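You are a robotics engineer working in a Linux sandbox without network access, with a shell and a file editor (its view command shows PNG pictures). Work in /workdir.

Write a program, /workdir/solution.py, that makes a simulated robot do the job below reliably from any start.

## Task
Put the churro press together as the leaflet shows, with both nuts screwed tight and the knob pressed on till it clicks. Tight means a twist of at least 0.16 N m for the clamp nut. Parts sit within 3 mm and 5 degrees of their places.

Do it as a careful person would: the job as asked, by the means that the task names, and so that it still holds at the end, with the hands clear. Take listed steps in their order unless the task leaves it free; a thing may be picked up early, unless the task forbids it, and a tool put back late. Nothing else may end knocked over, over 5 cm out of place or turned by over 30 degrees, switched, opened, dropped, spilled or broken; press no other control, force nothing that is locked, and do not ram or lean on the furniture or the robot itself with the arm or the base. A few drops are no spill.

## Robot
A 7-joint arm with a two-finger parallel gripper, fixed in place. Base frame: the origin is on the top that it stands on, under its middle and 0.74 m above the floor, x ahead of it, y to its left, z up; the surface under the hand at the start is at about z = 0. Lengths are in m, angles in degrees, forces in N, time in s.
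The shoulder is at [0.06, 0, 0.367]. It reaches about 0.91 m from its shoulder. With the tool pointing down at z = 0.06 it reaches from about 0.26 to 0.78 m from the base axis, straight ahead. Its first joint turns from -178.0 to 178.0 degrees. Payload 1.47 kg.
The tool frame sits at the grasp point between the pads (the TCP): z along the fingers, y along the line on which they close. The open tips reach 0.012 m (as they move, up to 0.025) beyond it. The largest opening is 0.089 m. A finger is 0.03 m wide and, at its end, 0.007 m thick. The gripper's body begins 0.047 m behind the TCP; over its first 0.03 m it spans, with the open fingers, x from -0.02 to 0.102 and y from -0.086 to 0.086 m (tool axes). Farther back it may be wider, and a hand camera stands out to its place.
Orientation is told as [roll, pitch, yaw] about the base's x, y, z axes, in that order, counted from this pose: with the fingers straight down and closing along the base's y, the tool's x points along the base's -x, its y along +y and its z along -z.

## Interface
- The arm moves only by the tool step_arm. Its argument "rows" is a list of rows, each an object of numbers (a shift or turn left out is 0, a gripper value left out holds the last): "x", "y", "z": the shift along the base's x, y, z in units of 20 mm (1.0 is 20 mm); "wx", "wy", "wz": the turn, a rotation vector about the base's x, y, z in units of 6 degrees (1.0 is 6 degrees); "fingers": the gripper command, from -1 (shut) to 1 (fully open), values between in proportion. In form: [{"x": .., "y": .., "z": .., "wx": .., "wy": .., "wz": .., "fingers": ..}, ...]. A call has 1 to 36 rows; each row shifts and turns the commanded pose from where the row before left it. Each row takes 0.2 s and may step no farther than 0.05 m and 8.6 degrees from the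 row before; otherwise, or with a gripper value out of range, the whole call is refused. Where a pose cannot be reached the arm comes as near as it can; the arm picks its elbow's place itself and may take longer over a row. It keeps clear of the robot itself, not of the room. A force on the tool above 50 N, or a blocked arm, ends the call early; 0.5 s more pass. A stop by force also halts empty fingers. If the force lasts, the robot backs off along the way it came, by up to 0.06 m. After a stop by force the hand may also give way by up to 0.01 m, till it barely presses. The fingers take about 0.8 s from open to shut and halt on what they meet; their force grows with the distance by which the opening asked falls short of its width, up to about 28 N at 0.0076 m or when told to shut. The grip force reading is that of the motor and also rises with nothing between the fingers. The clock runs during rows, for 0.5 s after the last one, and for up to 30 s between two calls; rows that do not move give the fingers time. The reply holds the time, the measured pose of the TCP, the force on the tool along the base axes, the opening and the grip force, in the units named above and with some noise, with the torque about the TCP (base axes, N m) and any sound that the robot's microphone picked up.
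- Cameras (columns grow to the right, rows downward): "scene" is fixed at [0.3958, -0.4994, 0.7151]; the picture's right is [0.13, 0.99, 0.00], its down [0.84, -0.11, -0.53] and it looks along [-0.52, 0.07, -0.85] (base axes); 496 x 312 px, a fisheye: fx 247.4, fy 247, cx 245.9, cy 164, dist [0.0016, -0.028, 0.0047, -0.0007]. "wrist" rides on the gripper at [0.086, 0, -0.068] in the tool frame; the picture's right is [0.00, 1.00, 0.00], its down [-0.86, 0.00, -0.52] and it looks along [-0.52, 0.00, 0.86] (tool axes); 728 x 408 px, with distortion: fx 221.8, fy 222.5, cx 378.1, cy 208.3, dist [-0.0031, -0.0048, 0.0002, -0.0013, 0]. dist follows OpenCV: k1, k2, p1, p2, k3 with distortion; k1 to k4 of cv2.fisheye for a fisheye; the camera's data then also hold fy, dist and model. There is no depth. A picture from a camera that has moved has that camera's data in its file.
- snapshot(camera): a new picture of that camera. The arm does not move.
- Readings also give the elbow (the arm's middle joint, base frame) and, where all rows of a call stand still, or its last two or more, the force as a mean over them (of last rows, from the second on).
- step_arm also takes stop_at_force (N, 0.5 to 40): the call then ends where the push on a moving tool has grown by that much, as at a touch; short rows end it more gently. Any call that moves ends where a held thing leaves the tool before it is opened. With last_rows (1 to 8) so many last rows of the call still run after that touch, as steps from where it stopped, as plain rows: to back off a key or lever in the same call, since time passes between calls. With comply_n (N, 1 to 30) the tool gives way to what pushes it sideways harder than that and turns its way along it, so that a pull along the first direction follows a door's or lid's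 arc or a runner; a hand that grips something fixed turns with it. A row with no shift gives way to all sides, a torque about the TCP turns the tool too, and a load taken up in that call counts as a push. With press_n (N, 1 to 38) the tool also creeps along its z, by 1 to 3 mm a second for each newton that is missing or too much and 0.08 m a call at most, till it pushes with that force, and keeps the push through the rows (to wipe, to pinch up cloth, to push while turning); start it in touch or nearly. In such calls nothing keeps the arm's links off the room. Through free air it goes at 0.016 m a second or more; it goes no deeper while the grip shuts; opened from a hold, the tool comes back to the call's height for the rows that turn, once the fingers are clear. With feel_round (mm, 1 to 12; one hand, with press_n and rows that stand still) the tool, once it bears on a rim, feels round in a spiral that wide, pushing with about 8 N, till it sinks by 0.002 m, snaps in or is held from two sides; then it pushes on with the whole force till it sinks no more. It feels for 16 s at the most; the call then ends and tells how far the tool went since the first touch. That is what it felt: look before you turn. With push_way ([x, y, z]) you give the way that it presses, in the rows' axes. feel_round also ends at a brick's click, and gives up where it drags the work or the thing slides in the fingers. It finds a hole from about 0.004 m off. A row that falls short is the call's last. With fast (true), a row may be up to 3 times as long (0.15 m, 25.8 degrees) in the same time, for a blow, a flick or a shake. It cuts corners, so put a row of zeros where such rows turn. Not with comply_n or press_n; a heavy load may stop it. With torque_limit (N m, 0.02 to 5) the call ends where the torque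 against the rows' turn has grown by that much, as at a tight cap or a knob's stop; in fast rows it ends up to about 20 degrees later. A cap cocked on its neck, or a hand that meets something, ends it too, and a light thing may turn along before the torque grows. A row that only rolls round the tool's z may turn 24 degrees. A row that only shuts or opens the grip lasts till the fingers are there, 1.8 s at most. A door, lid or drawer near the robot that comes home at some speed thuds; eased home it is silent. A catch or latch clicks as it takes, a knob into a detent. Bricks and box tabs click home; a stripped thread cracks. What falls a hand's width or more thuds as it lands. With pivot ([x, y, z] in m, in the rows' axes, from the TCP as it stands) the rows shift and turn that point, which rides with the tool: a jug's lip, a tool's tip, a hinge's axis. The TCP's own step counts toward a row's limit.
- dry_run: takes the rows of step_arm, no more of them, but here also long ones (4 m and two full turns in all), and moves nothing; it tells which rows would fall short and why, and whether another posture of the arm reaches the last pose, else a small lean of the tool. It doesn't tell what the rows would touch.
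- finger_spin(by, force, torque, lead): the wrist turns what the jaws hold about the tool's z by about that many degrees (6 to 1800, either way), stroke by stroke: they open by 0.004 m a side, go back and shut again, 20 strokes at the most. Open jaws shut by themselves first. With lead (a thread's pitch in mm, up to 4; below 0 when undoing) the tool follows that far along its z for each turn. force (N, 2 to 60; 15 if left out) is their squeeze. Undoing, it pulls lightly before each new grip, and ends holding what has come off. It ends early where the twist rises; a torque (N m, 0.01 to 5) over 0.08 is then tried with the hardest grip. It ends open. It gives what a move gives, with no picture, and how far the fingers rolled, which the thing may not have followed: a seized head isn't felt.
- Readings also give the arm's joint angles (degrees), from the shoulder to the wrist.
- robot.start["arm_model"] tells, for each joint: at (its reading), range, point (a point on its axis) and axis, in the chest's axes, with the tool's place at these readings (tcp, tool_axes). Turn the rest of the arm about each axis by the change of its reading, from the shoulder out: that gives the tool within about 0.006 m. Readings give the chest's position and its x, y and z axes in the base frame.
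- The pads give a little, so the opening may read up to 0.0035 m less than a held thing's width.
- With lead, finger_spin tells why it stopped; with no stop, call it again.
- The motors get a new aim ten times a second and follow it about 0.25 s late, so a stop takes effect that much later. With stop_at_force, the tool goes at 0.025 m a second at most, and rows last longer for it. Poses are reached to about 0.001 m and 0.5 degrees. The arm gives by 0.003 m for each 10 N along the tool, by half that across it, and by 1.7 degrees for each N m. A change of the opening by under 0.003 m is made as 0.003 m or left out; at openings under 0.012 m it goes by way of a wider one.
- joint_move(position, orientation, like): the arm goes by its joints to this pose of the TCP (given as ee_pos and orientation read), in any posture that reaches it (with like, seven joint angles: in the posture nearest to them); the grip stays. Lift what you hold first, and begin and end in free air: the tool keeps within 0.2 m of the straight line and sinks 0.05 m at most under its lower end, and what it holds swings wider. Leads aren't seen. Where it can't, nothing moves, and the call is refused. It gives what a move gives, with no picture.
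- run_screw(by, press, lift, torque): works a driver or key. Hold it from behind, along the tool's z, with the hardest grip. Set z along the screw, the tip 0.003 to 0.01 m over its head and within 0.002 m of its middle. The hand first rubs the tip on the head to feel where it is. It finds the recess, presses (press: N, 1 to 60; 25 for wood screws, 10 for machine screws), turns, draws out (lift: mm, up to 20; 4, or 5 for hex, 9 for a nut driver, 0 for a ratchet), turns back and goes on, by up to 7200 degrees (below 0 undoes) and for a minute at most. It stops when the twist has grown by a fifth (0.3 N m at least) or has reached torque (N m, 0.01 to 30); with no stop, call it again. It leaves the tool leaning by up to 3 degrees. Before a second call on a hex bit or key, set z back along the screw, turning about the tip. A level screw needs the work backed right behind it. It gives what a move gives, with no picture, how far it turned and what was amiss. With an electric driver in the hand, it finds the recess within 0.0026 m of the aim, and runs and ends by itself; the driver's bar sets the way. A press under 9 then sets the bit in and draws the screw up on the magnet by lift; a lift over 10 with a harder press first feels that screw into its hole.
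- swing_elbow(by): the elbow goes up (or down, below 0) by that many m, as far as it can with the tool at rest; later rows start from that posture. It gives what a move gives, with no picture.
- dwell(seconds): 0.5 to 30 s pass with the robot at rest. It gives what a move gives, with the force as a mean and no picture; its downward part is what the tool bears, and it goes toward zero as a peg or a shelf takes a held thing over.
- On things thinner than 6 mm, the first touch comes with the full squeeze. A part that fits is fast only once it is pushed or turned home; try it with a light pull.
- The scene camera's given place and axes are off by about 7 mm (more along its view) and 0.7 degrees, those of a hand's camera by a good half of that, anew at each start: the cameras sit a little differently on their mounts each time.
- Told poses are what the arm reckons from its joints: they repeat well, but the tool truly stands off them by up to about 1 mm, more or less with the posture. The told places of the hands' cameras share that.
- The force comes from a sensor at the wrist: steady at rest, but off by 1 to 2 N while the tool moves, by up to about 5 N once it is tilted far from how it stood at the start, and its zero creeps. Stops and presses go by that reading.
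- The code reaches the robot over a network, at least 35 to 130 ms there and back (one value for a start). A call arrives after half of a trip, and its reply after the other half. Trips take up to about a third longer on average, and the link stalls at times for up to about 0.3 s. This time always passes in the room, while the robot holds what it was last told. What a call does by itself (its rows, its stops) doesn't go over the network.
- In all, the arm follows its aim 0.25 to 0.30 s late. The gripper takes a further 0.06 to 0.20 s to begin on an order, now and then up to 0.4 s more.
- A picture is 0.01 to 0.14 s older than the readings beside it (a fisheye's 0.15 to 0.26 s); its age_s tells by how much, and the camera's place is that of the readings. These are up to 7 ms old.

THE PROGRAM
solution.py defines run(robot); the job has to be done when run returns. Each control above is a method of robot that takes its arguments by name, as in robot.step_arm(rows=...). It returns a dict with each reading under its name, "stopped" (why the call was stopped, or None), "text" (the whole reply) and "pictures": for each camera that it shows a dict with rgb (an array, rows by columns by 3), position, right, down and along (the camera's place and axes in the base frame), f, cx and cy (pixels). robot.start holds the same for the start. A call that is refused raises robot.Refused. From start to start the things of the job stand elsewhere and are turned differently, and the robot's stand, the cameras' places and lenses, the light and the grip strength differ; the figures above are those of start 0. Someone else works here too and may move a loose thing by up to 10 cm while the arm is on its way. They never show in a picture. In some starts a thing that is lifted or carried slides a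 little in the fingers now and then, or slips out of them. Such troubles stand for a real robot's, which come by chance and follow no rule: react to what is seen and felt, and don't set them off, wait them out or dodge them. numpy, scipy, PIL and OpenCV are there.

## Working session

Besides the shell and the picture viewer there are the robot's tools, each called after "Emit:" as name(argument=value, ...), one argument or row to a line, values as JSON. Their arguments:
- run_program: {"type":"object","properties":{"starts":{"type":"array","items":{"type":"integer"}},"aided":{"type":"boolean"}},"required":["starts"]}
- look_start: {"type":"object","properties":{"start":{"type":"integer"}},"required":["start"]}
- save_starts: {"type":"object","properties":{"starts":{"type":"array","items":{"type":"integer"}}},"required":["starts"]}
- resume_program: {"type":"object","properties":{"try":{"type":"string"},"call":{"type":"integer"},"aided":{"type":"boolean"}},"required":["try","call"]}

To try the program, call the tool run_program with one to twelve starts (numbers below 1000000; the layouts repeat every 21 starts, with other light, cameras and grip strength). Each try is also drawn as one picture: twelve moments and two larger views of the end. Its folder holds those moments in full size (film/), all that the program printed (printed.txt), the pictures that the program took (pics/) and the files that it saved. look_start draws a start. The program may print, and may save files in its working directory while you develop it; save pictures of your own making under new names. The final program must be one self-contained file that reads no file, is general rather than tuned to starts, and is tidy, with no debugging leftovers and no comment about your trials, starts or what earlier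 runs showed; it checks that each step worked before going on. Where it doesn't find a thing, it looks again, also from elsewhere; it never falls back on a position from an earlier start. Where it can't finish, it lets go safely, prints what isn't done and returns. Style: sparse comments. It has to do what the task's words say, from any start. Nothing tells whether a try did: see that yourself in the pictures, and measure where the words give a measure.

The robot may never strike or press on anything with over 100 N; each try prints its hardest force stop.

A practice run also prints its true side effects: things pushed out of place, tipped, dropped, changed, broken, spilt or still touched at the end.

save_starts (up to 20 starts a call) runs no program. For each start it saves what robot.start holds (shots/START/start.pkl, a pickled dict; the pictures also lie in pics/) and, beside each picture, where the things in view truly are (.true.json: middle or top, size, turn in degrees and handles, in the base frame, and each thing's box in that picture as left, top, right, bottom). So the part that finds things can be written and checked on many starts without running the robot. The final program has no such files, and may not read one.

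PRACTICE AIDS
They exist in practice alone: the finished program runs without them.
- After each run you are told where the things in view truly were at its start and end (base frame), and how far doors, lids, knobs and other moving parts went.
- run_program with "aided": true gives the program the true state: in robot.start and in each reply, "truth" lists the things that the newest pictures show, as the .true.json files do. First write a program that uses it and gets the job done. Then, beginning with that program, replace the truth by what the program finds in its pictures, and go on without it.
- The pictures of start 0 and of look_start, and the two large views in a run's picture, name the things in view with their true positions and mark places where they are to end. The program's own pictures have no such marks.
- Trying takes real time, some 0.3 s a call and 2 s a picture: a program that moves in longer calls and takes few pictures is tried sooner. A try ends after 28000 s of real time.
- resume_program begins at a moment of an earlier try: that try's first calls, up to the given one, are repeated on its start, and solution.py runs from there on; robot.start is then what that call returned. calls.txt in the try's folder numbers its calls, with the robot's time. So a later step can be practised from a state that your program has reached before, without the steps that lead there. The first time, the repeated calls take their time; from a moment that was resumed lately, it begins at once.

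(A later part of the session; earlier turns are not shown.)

View /workdir/dev/w0.png

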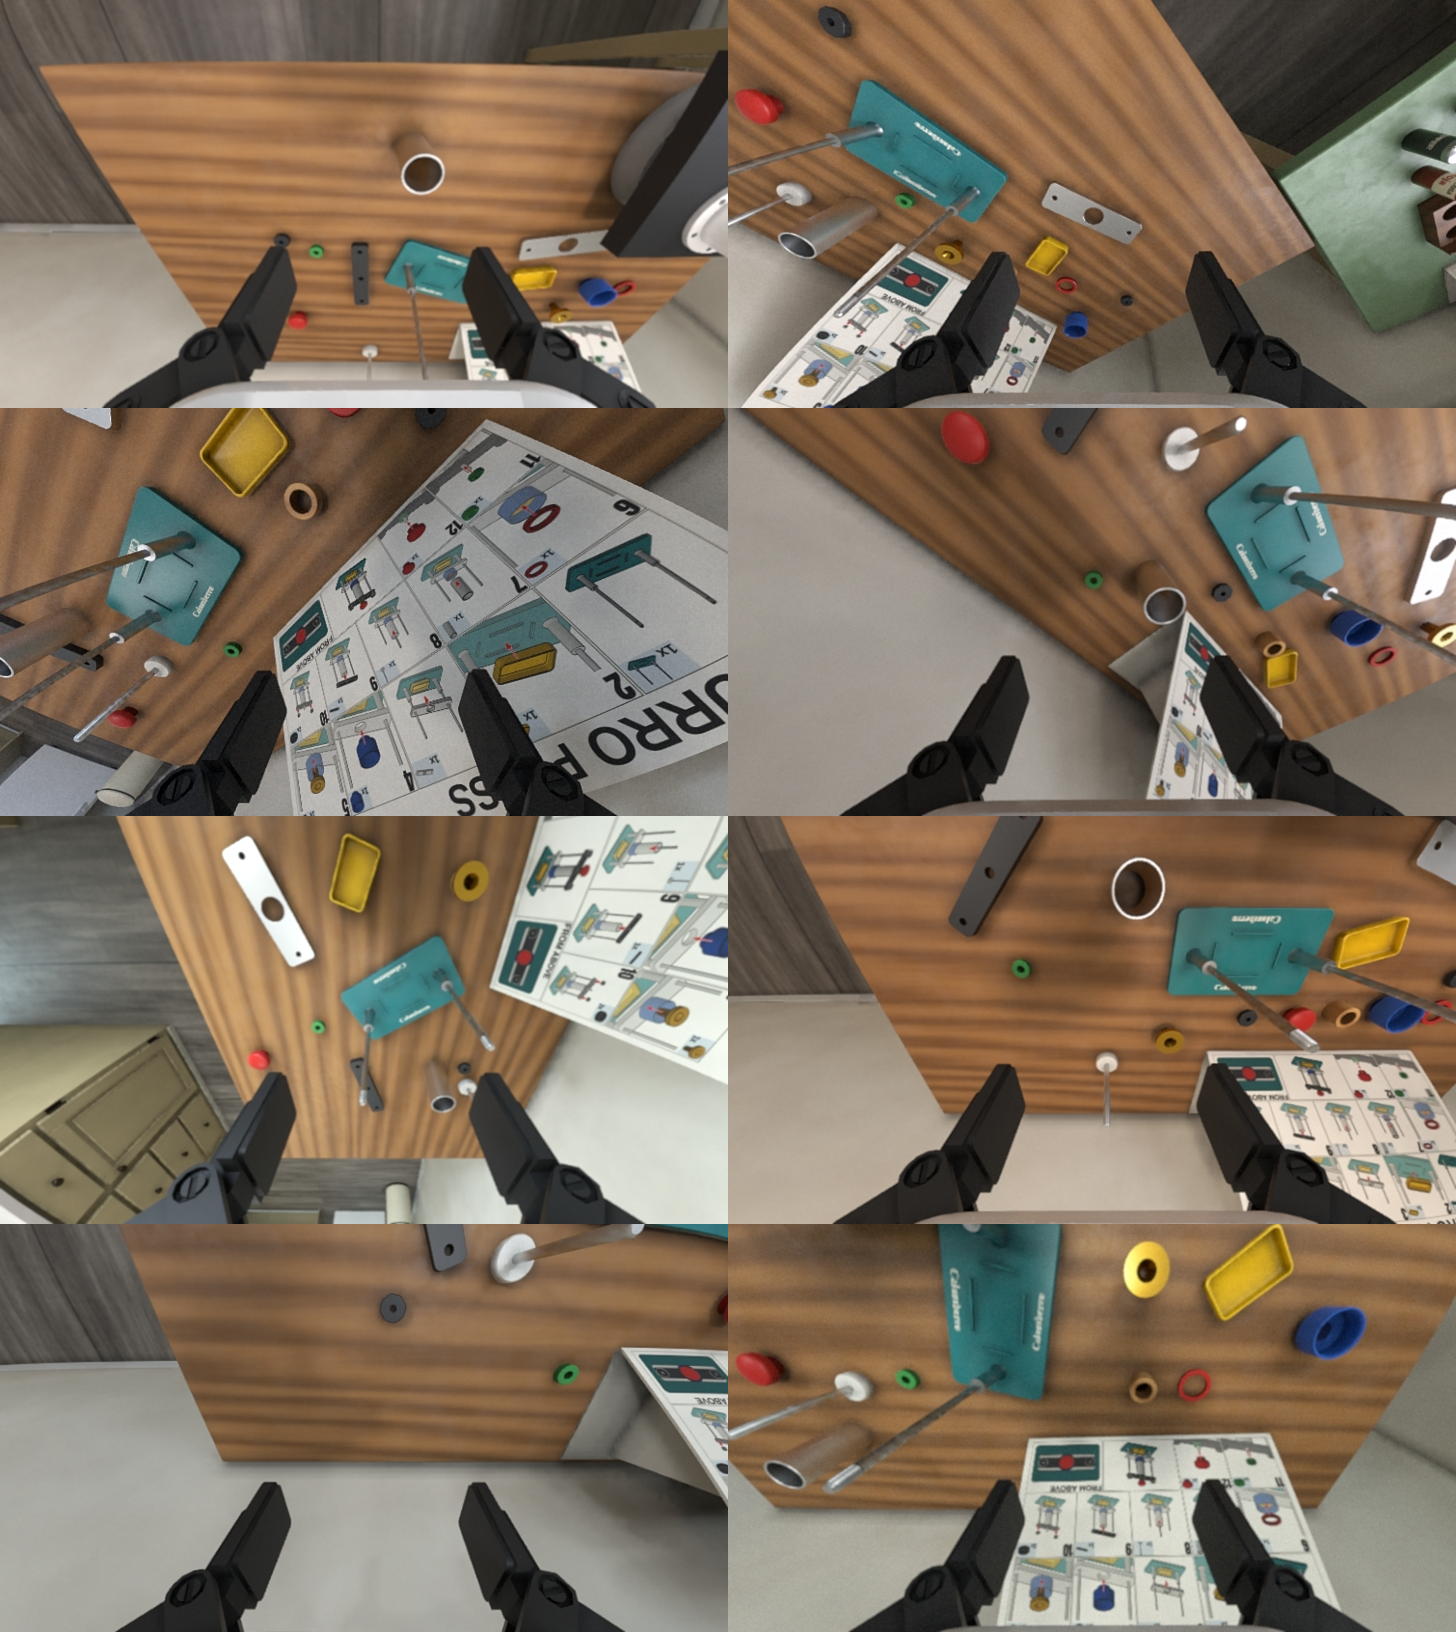

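View /workdir/dev/w1.png

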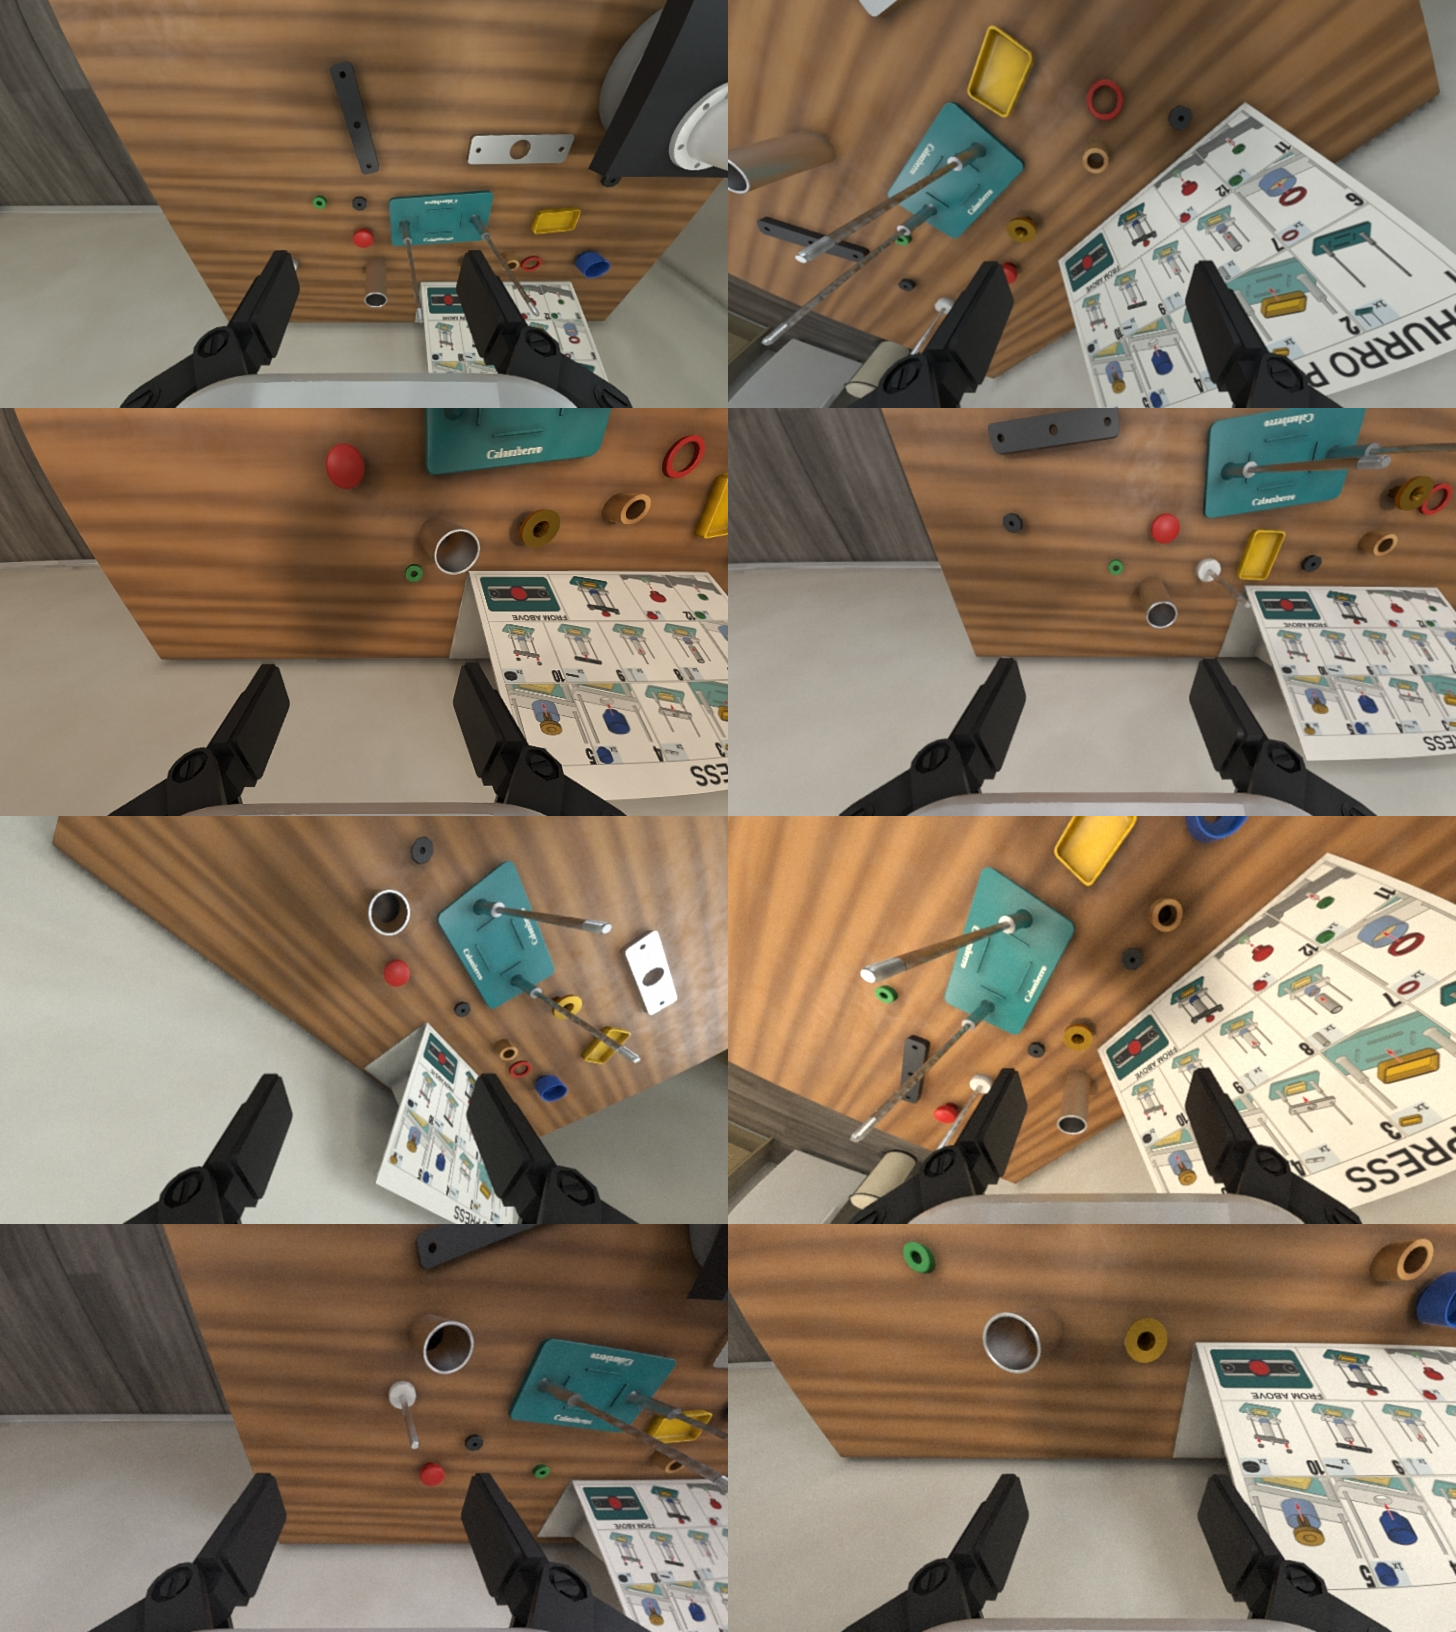

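```bash
cd /workdir; cat > dev/base.py <<'E'
import numpy as np, cv2, pickle, time
from scipy.spatial.transform import Rotation as Rot
R0=np.diag([-1.,1,-1])
def Rof(o): return Rot.from_euler('xyz',o,degrees=True).as_matrix()@R0
def oof(R): return Rot.from_matrix(R@R0.T).as_euler('xyz',degrees=True)
class A:
    def __init__(s,robot):
        s.r=robot; s.last=robot.start; s.n=0
    @property
    def p(s): return np.array(s.last['ee_pos'],float)
    @property
    def R(s): return Rof(s.last['orientation'])
    def show(s,tag=''):
        l=s.last
        print(tag,l['clock'],l['ee_pos'],l['orientation'],'F',l['ft_force'],'M',l['moment'],'op',l['opening'],l['finger_force'],l['joint angles'],l['stopped'])
    def go(s,p,o=None,f=None,v=0.04,w=8,still=0,**k):
        d=np.array(p)-s.p
        rv=np.zeros(3) if o is None else Rot.from_matrix(Rof(o)@s.R.T).as_rotvec(degrees=True)
        n=max(1,int(np.ceil(max(np.linalg.norm(d)/v,np.linalg.norm(rv)/w))))
        row=dict(zip(('x','y','z','wx','wy','wz'),[*map(float,d/n/.02),*map(float,rv/n/6)]))
        if f is not None: row['fingers']=f
        rows=[row]*n+[{'x':0}]*still
        for i in range(0,len(rows),36):
            s.last=s.r.step_arm(rows=rows[i:i+36],**k)
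            if s.last['stopped']: break
        s.show('go'); return s.last
    def jm(s,p,o,like=None):
        k={} if like is None else {'like':like}
        s.last=s.r.joint_move(position=list(map(float,p)),orientation=list(map(float,o)),**k); s.show('jm'); return s.last
    def snap(s,cam='wrist',name=None):
        r=s.r.snapshot(camera=cam)
        s.n+=1
        pickle.dump({k:v for k,v in r.items()},open(f'snap_{name or s.n}.pkl','wb'))
        return r
E
cat dev/base.py > solution.py; cat >> solution.py <<'E'
def run(robot):
    a=A(robot)
    print(robot.start.keys(), [m for m in dir(robot) if not m.startswith('_')])
    print(robot.start.get('truth'))
    a.go([0.45,-0.129,0.40]); print(a.last['text'], a.last.keys(), a.last['pictures'].keys())
    r=a.snap(); print(r['text'], r.keys())
    for x,z in ((0.47,0.25),(0.43,0.16)):
        for y in (-0.13,-0.04,0.05,0.14):
            a.go([x,y,z],[0,-22,-0],still=2)
            a.snap()
    a.go([0.42,0.0,0.40],[0,0,0])
E
```

```text
(no output)
```

Emit:
run_program(
  starts=[16],
  aided=true,
)

```text
start 16: the program ran to its end; ended at 18 s after 19 calls; force stops 0; side effects: none; picture: runs/003_start16/film.png
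truly, at the start (base frame, m): press stand middle [0.321, -0.305, 0.122], turned -156.0 degrees; drip pan middle [0.318, -0.129, 0.009], turned 144.0 degrees; bridge plate middle [0.188, -0.041, 0.006], turned -111.0 degrees; nozzle holder middle [0.31, 0.077, 0.022], turned -169.0 degrees; star nozzle middle [0.323, -0.022, 0.019], turned -20.0 degrees; seal ring middle [0.399, 0.093, 0.004], turned -40.0 degrees; dough barrel middle [0.513, -0.357, 0.055], turned -176.0 degrees; dough plunger middle [0.501, -0.568, 0.076], turned 59.0 degrees; guide bar middle [0.042, -0.342, 0.007], turned 33.0 degrees; stop collar middle [0.445, -0.457, 0.006], turned 112.0 degrees; clamp nut middle [0.245, 0.209, 0.008], turned -94.0 degrees; clamp nut middle [0.347, -0.483, 0.008], turned 61.0 degrees; palm knob middle [0.279, -0.474, 0.017], turned 105.0 degrees; churro press leaflet middle [0.572, 0.008, 0.133], turned -91.0 degrees; nozzle rest middle [0.405, -0.06, 0.016], turned 90.0 degrees
truly, at the end (base frame, m): press stand middle [0.321, -0.305, 0.122], turned -156.0 degrees; drip pan middle [0.318, -0.129, 0.009], turned 144.0 degrees; bridge plate middle [0.188, -0.041, 0.006], turned -111.0 degrees; nozzle holder middle [0.31, 0.077, 0.022], turned -169.0 degrees; star nozzle middle [0.323, -0.022, 0.019], turned -20.0 degrees; seal ring middle [0.399, 0.093, 0.004], turned -40.0 degrees; dough barrel middle [0.513, -0.357, 0.055], turned -176.0 degrees; dough plunger middle [0.501, -0.568, 0.076], turned 59.0 degrees; guide bar middle [0.042, -0.342, 0.007], turned 33.0 degrees; stop collar middle [0.445, -0.457, 0.006], turned 112.0 degrees; clamp nut middle [0.245, 0.209, 0.008], turned -94.0 degrees; clamp nut middle [0.347, -0.483, 0.008], turned 61.0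 degrees; palm knob middle [0.279, -0.474, 0.017], turned 105.0 degrees; churro press leaflet middle [0.572, 0.008, 0.133], turned -91.0 degrees; nozzle rest middle [0.405, -0.06, 0.016], turned 90.0 degrees
265], 'yaw': -91.0, 'tilt': 0, 'foot_top_z': [0.0, 0.265]}, {'name': 'nozzle rest', 'centre': [0.405, -0.06, 0.016], 'size': [0.038, 0.038, 0.032], 'yaw': 90.0, 'tilt': 0, 'foot_top_z': [0.0, 0.032]}]
go 1.4 [0.4493, -0.1289, 0.3996] [0.0, -0.2, 0.0] F [-0.2, 0.1, -0.1] M [0.0, -0.02, 0.0] op 0.0888 0.0 [5.0, -14.6, -20.7, 119.1, -5.3, 74.4, 166.3] None
clock: 1.4
ee_pos: [0.4493, -0.1289, 0.3996]
orientation: [0.0, -0.2, 0.0]
ft_force: [-0.2, 0.1, -0.1]
moment: [0.0, -0.02, 0.0]
opening: 0.0888
finger_force: 0.0
joint angles: [5.0, -14.6, -20.7, 119.1, -5.3, 74.4, 166.3]
elbow: [0.036, -0.021, 0.6628]
joints allow a turn about the tool's z of: [10.0, -360.0]
chest position: [-0.0002, 0.0, 0.3671]
chest axes: [[1.0, 0.0, 0.0], [0.0, 1.0, 0.0], [0.0, 0.0, 1.0]] dict_keys(['stopped', 'text', 'clock', 'ee_pos', 'orientation', 'ft_force', 'moment', 'opening', 'finger_force', 'joint angles', 'elbow', "joints allow a turn about the tool's z of", 'chest position', 'chest axes', 'truth', 'pictures']) dict_keys([])
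taken dict_keys(['stopped', 'text', 'taken', 'truth', 'pictures'])
go 3.2 [0.4704, -0.1302, 0.2504] [0.1, -21.6, -0.1] F [0.0, 0.1, -0.1] M [-0.02, 0.01, 0.01] op 0.0888 0.0 [6.6, -13.0, -26.5, 151.1, 4.9, 20.3, 155.4] None
go 4.9 [0.4705, -0.04, 0.25] [-0.2, -22.0, 0.1] F [0.1, 0.2, -0.1] M [-0.04, 0.03, 0.01] op 0.0888 0.0 [3.0, -16.1, -9.6, 155.9, -0.9, 18.1, 174.0] None
go 6.6 [0.4696, 0.0498, 0.2497] [0.3, -22.3, -0.2] F [0.1, 0.1, 0.0] M [-0.02, 0.04, 0.01] op 0.0888 0.1 [-22.3, -18.3, 33.0, 155.5, 18.2, 18.7, 175.4] None
go 8.2 [0.4702, 0.1405, 0.2507] [-0.2, -22.0, 0.3] F [0.1, 0.0, -0.4] M [-0.02, 0.0, 0.01] op 0.0888 0.0 [-44.0, -26.7, 69.1, 148.7, 37.1, 25.2, 175.4] None
go 10.9 [0.4298, -0.1301, 0.1592] [0.0, -22.0, 0.0] F [0.0, 0.0, -0.1] M [-0.02, 0.01, 0.02] op 0.0888 0.0 [-49.8, -0.3, 37.1, 156.0, 61.0, 5.6, 107.5] None
go 12.6 [0.4303, -0.0403, 0.1609] [0.0, -22.0, 0.0] F [0.2, 0.2, 0.2] M [-0.05, 0.05, 0.01] op 0.0888 0.0 [-40.5, -3.6, 46.1, 160.4, 62.7, 0.3, 123.4] None
go 14.3 [0.4301, 0.0504, 0.1598] [-0.1, -22.0, 0.0] F [-0.1, 0.0, -0.2] M [-0.01, -0.01, 0.02] op 0.0888 0.0 [-50.7, -6.3, 70.4, 163.7, 38.6, -2.8, 161.8] None
go 15.9 [0.4299, 0.1394, 0.1602] [0.0, -22.0, 0.0] F [0.1, -0.2, -0.2] M [0.01, 0.02, 0.03] op 0.0888 0.1 [-64.3, -19.2, 101.4, 155.8, 57.2, 5.5, 164.4] None
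go 18.1 [0.4196, 0.0004, 0.4002] [0.1, -0.2, 0.0] F [-0.1, 0.0, 0.1] M [0.01, -0.01, 0.0] op 0.0888 0.0 [-54.2, -34.0, 41.9, 126.7, 22.4, 80.5, 158.7] None
```

```bash
cd /workdir; ls -R runs/003_start16 | head -60; cat runs/003_start16/calls.txt | head; head -c 600 runs/003_start16/printed.txt; cat > dev/mont.py <<'E'
import sys,cv2,numpy as np
out=sys.argv[1]; cols=int(sys.argv[2]); sc=float(sys.argv[3]); rot=sys.argv[4]=='r'
ims=[cv2.imread(f) for f in sys.argv[5:]]
ims=[cv2.resize(i[::-1,::-1] if rot else i,None,fx=sc,fy=sc,interpolation=cv2.INTER_CUBIC) for i in ims]
h=max(i.shape[0] for i in ims); w=max(i.shape[1] for i in ims)
ims=[cv2.copyMakeBorder(i,0,h-i.shape[0],0,w-i.shape[1],0) for i in ims]
for i,f in zip(ims,sys.argv[5:]): cv2.putText(i,f.split('/')[-1][:-4],(3,12),0,0.4,(0,255,255))
while len(ims)%cols: ims.append(ims[0]*0)
cv2.imwrite(out,np.vstack([np.hstack(ims[i:i+cols]) for i in range(0,len(ims),cols)]))
E
python3 dev/mont.py dev/m.png 2 1.2 r $(ls runs/003_start16/pics/*wrist.png | tail -8)
```

```text
runs/003_start16:
calls.txt
film
film.png
pics
printed.txt
snap_1.pkl
snap_2.pkl
snap_3.pkl
snap_4.pkl
snap_5.pkl
snap_6.pkl
snap_7.pkl
snap_8.pkl
snap_9.pkl
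solution.py

runs/003_start16/film:
00_0s.png
01_0s.png
02_7s.png
03_7s.png
04_7s.png
05_13s.png
06_13s.png
07_18s.png
08_18s.png
09_18s.png
10_18s.png
11_18s.png

runs/003_start16/pics:
000_scene.json
000_scene.png
000_wrist.json
000_wrist.png
002_wrist.json
002_wrist.png
004_wrist.json
004_wrist.png
006_wrist.json
006_wrist.png
009_wrist.json
009_wrist.png
011_wrist.json
011_wrist.png
013_wrist.json
013_wrist.png
016_wrist.json
016_wrist.png
018_wrist.json
018_wrist.png
020_wrist.json
020_wrist.png
1 1.4 s step_arm
2 1.4 s snapshot
3 3.2 s step_arm
4 3.3 s snapshot
5 4.9 s step_arm
6 5.0 s snapshot
7 6.6 s step_arm
8 6.6 s snapshot
9 8.2 s step_arm
10 8.3 s snapshot
dict_keys(['stopped', 'text', 'clock', 'ee_pos', 'orientation', 'ft_force', 'moment', 'opening', 'finger_force', 'joint angles', 'elbow', 'chest position', 'chest axes', 'truth', 'pictures', 'arm_model']) ['Refused', 'start']
[{'name': 'press stand', 'centre': [0.321, -0.305, 0.122], 'size': [0.22, 0.13, 0.245], 'yaw': -156.0, 'tilt': 0, 'foot_top_z': [0.0, 0.245]}, {'name': 'drip pan', 'centre': [0.318, -0.129, 0.009], 'size': [0.09, 0.056, 0.018], 'yaw': 144.0, 'tilt': 0, 'foot_top_z': [0.0, 0.018]}, {'name': 'bridge plate', 'centre': [0.188, -0.041, 0.006], 'size': [0.188, 0.054, 0.012], 'y
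```

View /workdir/dev/m.png

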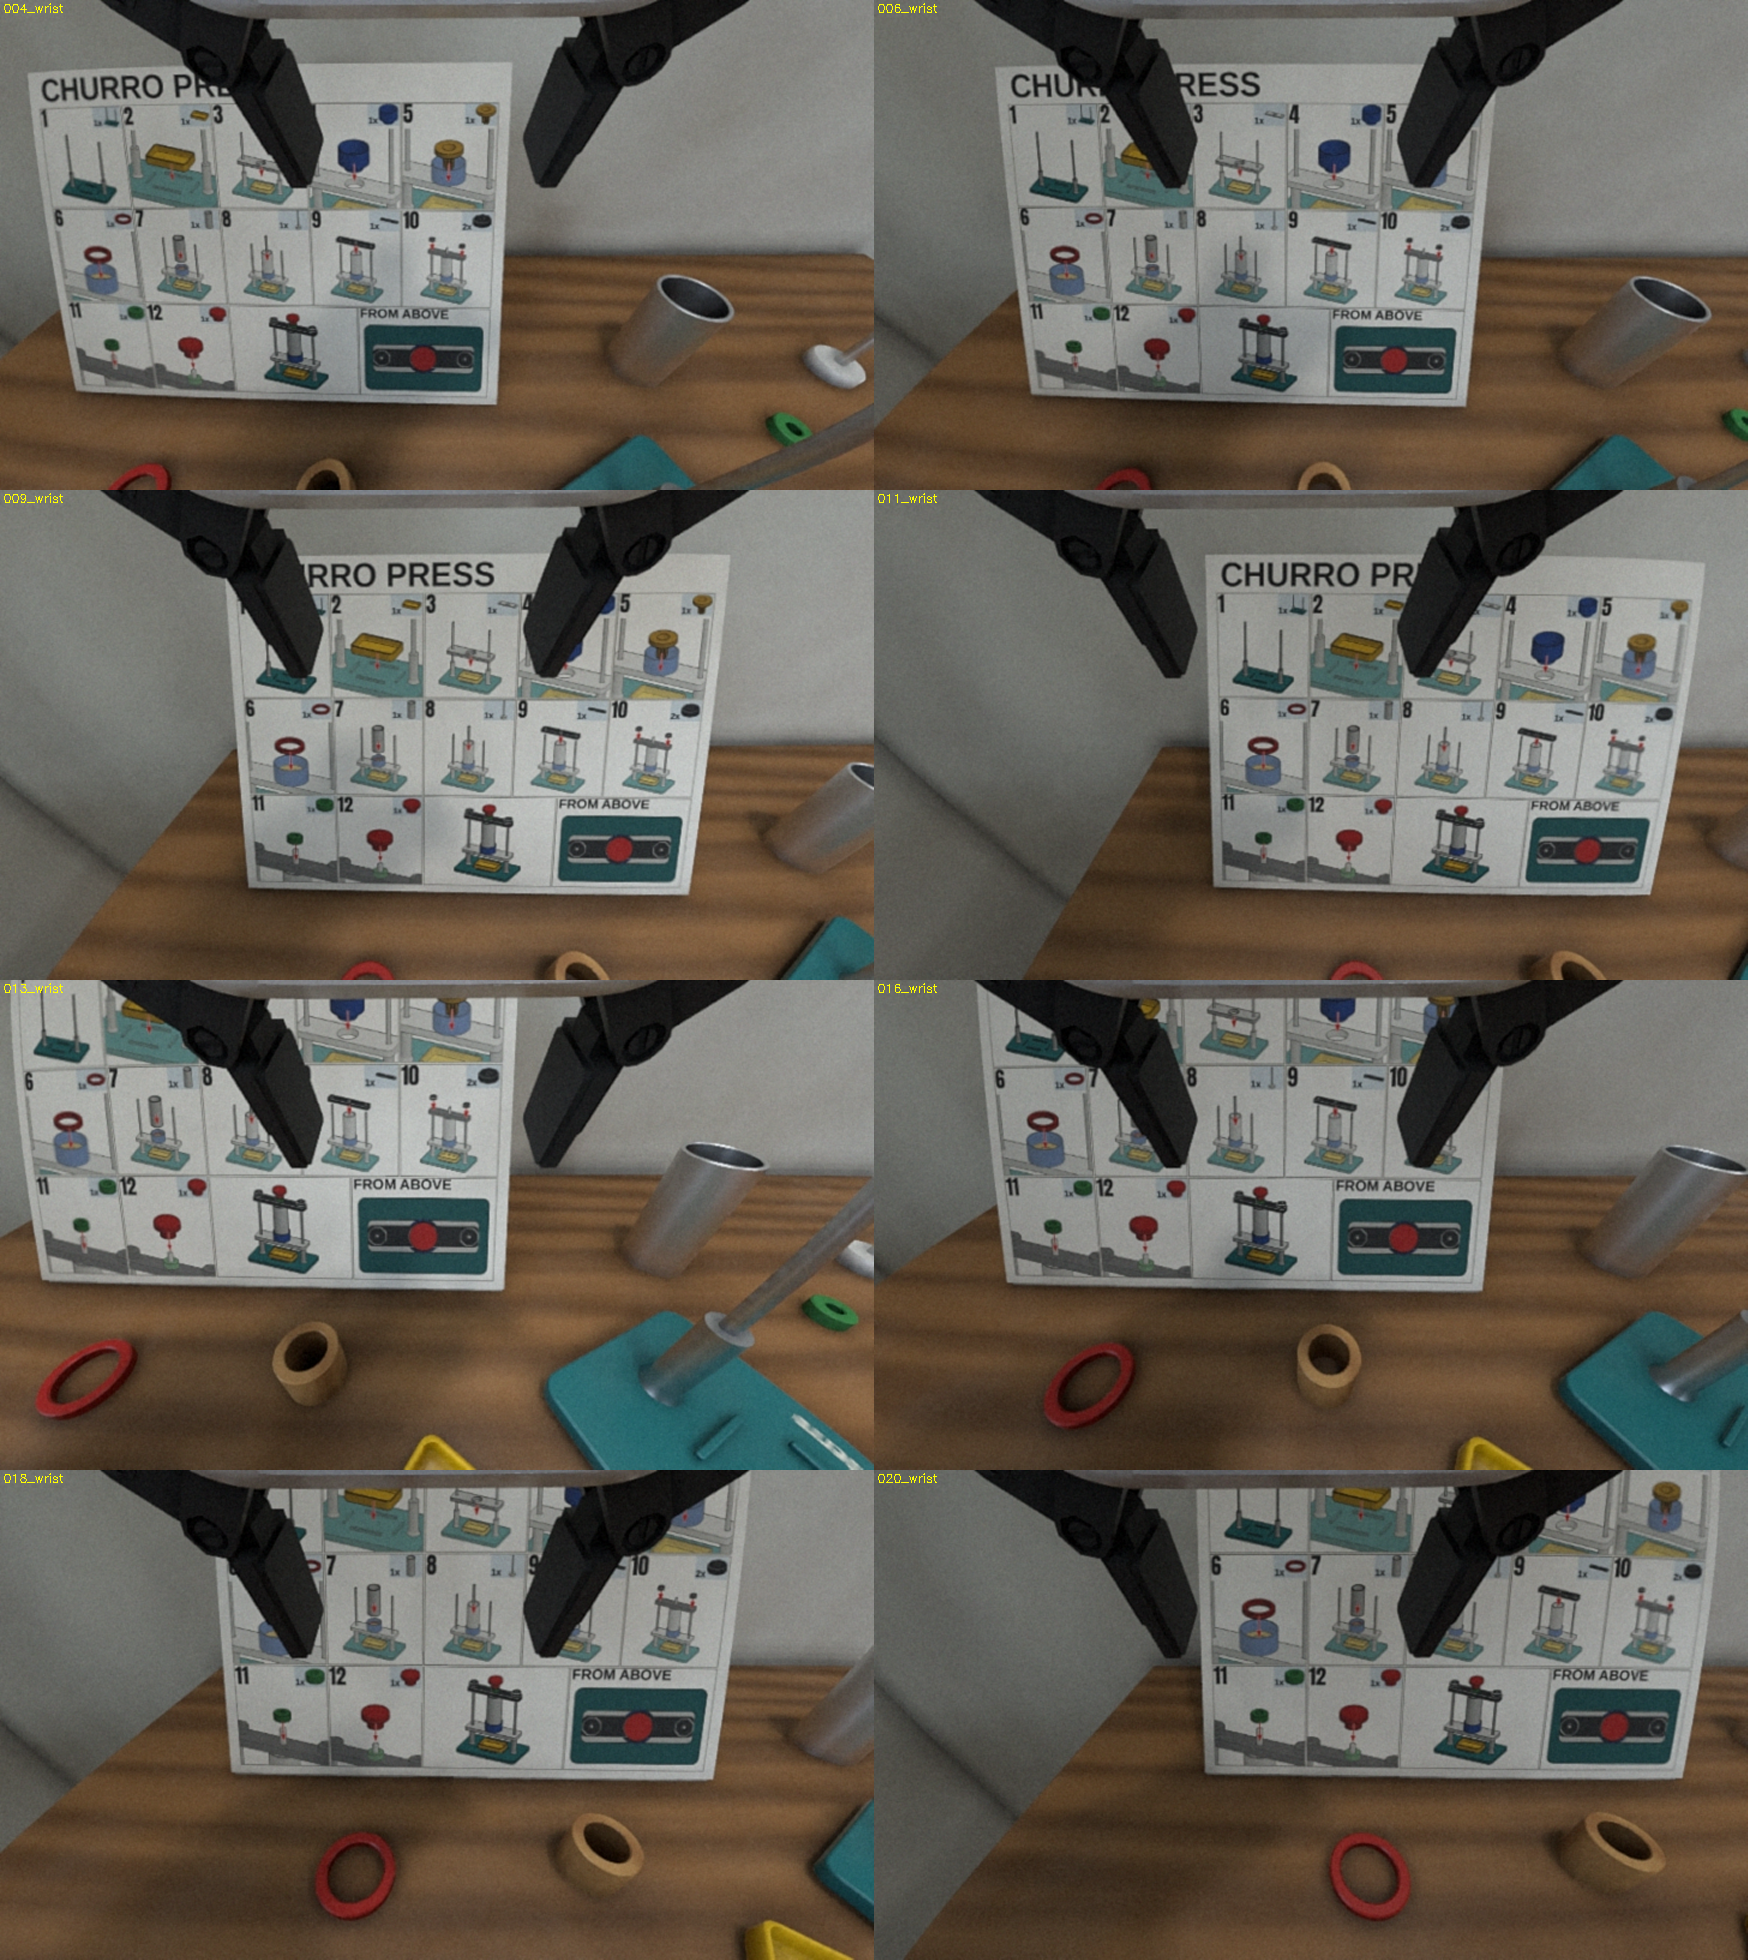

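View /workdir/runs/003_start16/film.png

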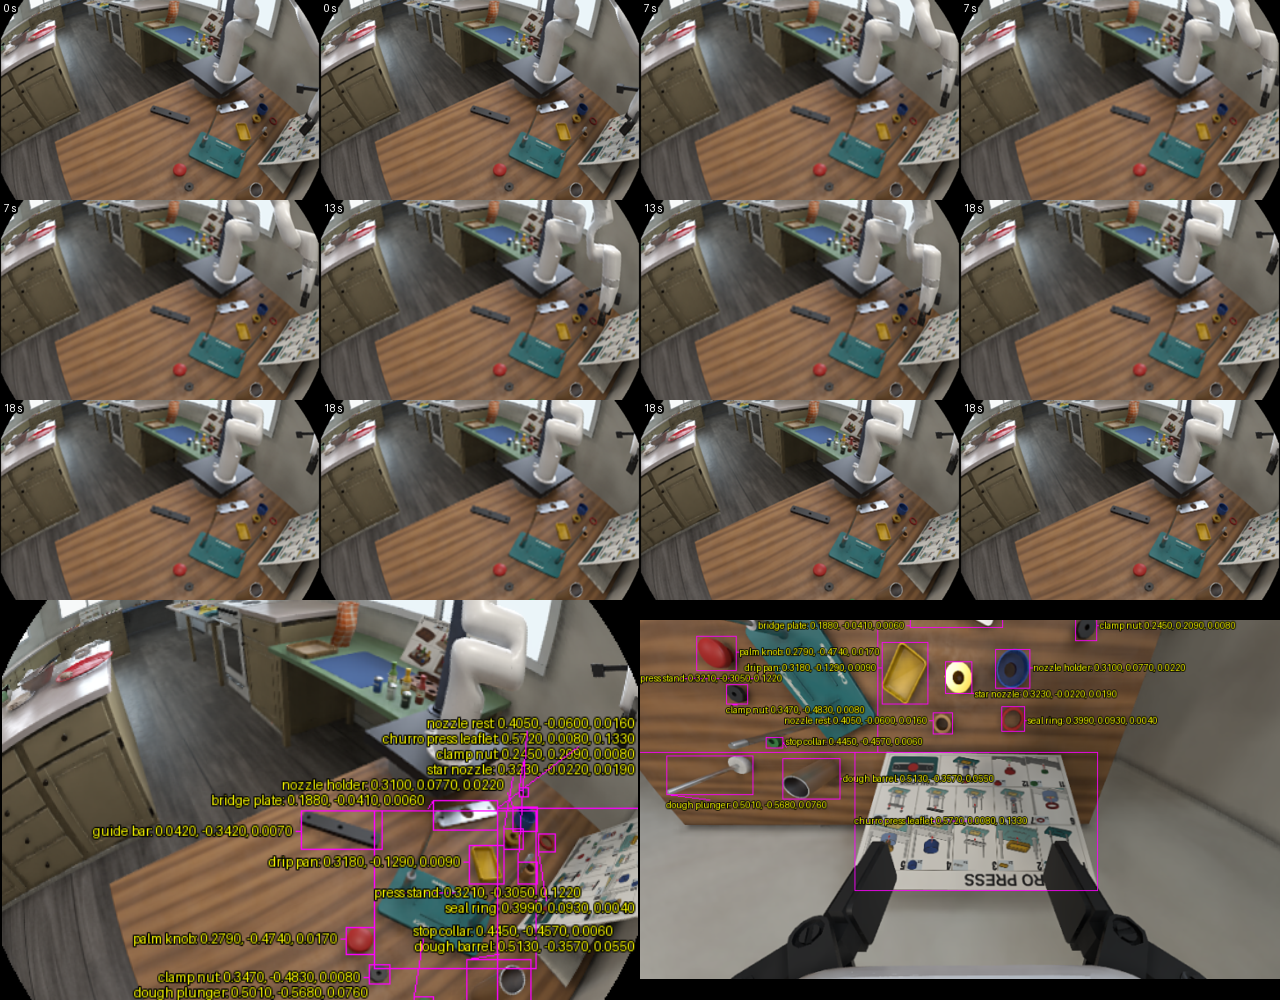

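```bash
cd /workdir; cat dev/base.py > solution.py; cat >> solution.py <<'E'
def run(robot):
    a=A(robot)
    a.go([0.45,-0.129,0.35])
    for x,z in ((0.575,0.235),(0.525,0.16),(0.478,0.09)):
        for y in (-0.12,0.0,0.12):
            a.go([x,y,z],[0,-22,-0],still=2)
            a.snap()
        a.go([x-0.05,y,z],[0,-22,-0])
    a.go([0.42,0.0,0.40],[0,0,0])
E
```

```text
(no output)
```

Emit:
run_program(
  starts=[16],
  aided=true,
)

```text
start 16: the program ran to its end; ended at 25 s after 23 calls; force stops 0; side effects: none; picture: runs/004_start16/film.png
truly, at the start (base frame, m): press stand middle [0.321, -0.305, 0.122], turned -156.0 degrees; drip pan middle [0.318, -0.129, 0.009], turned 144.0 degrees; bridge plate middle [0.188, -0.041, 0.006], turned -111.0 degrees; nozzle holder middle [0.31, 0.077, 0.022], turned -169.0 degrees; star nozzle middle [0.323, -0.022, 0.019], turned -20.0 degrees; seal ring middle [0.399, 0.093, 0.004], turned -40.0 degrees; dough barrel middle [0.513, -0.357, 0.055], turned -176.0 degrees; dough plunger middle [0.501, -0.568, 0.076], turned 59.0 degrees; guide bar middle [0.042, -0.342, 0.007], turned 33.0 degrees; stop collar middle [0.445, -0.457, 0.006], turned 112.0 degrees; clamp nut middle [0.245, 0.209, 0.008], turned -94.0 degrees; clamp nut middle [0.347, -0.483, 0.008], turned 61.0 degrees; palm knob middle [0.279, -0.474, 0.017], turned 105.0 degrees; churro press leaflet middle [0.572, 0.008, 0.133], turned -91.0 degrees; nozzle rest middle [0.405, -0.06, 0.016], turned 90.0 degrees
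truly, at the end (base frame, m): press stand middle [0.321, -0.305, 0.122], turned -156.0 degrees; drip pan middle [0.318, -0.129, 0.009], turned 144.0 degrees; bridge plate middle [0.188, -0.041, 0.006], turned -111.0 degrees; nozzle holder middle [0.31, 0.077, 0.022], turned -169.0 degrees; star nozzle middle [0.323, -0.022, 0.019], turned -20.0 degrees; seal ring middle [0.399, 0.093, 0.004], turned -40.0 degrees; dough barrel middle [0.513, -0.357, 0.055], turned -176.0 degrees; dough plunger middle [0.501, -0.568, 0.076], turned 59.0 degrees; guide bar middle [0.042, -0.342, 0.007], turned 33.0 degrees; stop collar middle [0.445, -0.457, 0.006], turned 112.0 degrees; clamp nut middle [0.245, 0.209, 0.008], turned -94.0 degrees; clamp nut middle [0.347, -0.483, 0.008], turned 61.0 degrees; palm knob middle [0.279, -0.474, 0.017], turned 105.0 degrees; churro press leaflet middle [0.572, 0.008, 0.133], turned -91.0 degrees; nozzle rest middle [0.405, -0.06, 0.016], turned 90.0 degrees
go 1.2 [0.4501, -0.1291, 0.3495] [0.0, -0.2, 0.0] F [-0.3, -0.1, -0.2] M [0.01, -0.04, 0.0] op 0.0888 0.0 [5.1, -13.2, -21.6, 126.1, -5.2, 66.0, 166.1] None
go 3.2 [0.5744, -0.1201, 0.2354] [-0.2, -21.8, 0.2] F [-0.2, -0.3, 0.0] M [0.03, -0.01, 0.03] op 0.0888 0.0 [6.6, 7.9, -19.8, 132.1, 21.3, 20.3, 148.6] None
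go 5.0 [0.5752, 0.0, 0.2354] [0.2, -22.1, 0.0] F [0.1, 0.3, -0.3] M [-0.05, 0.02, 0.0] op 0.0888 0.0 [19.0, 5.2, -18.6, 136.3, 5.6, 16.6, 175.7] None
go 7.0 [0.5752, 0.12, 0.2343] [0.0, -21.9, -0.1] F [0.1, -0.1, 0.0] M [0.01, 0.02, 0.02] op 0.0888 0.1 [80.3, 18.8, -65.0, 131.5, 27.8, 21.3, 175.4] None
go 8.2 [0.5245, 0.12, 0.2343] [0.1, -21.9, -0.1] F [0.5, 0.2, -0.5] M [-0.04, 0.05, 0.0] op 0.0888 0.0 [107.7, 19.2, -88.8, 141.2, 33.2, 20.5, 173.2] None
go 10.6 [0.5256, -0.121, 0.1613] [-0.1, -22.2, 0.0] F [0.1, 0.1, 0.1] M [-0.03, 0.04, 0.01] op 0.0888 0.0 [39.4, 19.5, -49.5, 137.6, 69.5, 17.8, 109.3] None
go 12.4 [0.5254, 0.0007, 0.1597] [0.1, -21.7, -0.1] F [0.1, 0.0, 0.0] M [-0.01, 0.02, 0.02] op 0.0888 0.1 [57.5, 17.6, -49.0, 142.0, 62.4, 9.8, 132.0] None
go 14.1 [0.5246, 0.1197, 0.1598] [-0.1, -22.1, 0.1] F [-0.1, 0.1, -0.5] M [-0.04, -0.01, 0.01] op 0.0888 0.0 [77.7, 23.6, -53.7, 140.0, 54.9, 9.8, 156.5] None
go 15.2 [0.4749, 0.1203, 0.1606] [-0.1, -22.2, 0.1] F [0.5, 0.1, 0.0] M [-0.02, 0.09, 0.02] op 0.0888 0.0 [93.6, 18.7, -64.5, 149.3, 56.0, 5.8, 158.1] None
go 17.6 [0.4779, -0.1202, 0.0894] [0.2, -21.9, -0.1] F [0.3, 0.0, 0.1] M [-0.01, 0.07, 0.02] op 0.0888 0.0 [34.9, 28.9, -43.9, 139.5, 102.0, 20.7, 80.0] None
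go 19.4 [0.4781, 0.0001, 0.0904] [0.2, -21.9, -0.1] F [0.7, 0.1, -0.4] M [-0.03, 0.09, 0.01] op 0.0888 0.0 [47.9, 25.9, -35.7, 140.3, 111.1, 9.0, 88.0] None
go 21.1 [0.4779, 0.1204, 0.09] [-0.4, -22.0, 0.2] F [0.0, -0.2, -0.4] M [0.01, -0.01, 0.03] op 0.0888 0.1 [52.6, 27.5, -20.7, 135.1, 106.9, -3.6, 107.9] None
go 22.2 [0.4284, 0.1198, 0.0901] [0.1, -22.3, 0.1] F [0.5, -0.3, -0.3] M [0.02, 0.07, 0.03] op 0.0888 0.1 [70.5, 26.1, -35.2, 141.1, 126.6, 0.7, 93.7] None
go 25.1 [0.4195, -0.0, 0.4] [0.0, 0.0, 0.1] F [0.1, 0.1, -0.5] M [-0.01, 0.02, 0.0] op 0.0888 0.1 [-50.6, 10.8, 58.8, 97.5, 170.5, -76.9, 9.9] None
```

```bash
cd /workdir; python3 - <<'E'
import cv2,glob,numpy as np
fs=sorted(glob.glob('runs/004_start16/pics/*wrist.png'))[1:]
ims=[cv2.resize(np.clip(cv2.imread(f)[::-1,::-1][110:340,170:540]*1.4,0,255).astype(np.uint8),None,fx=1.7,fy=1.7,interpolation=cv2.INTER_CUBIC) for f in fs]
cv2.imwrite('dev/m.png',np.vstack([np.hstack(ims[i*3:i*3+3][::-1]) for i in range(3)]))
E
```

```text
(no output)
```

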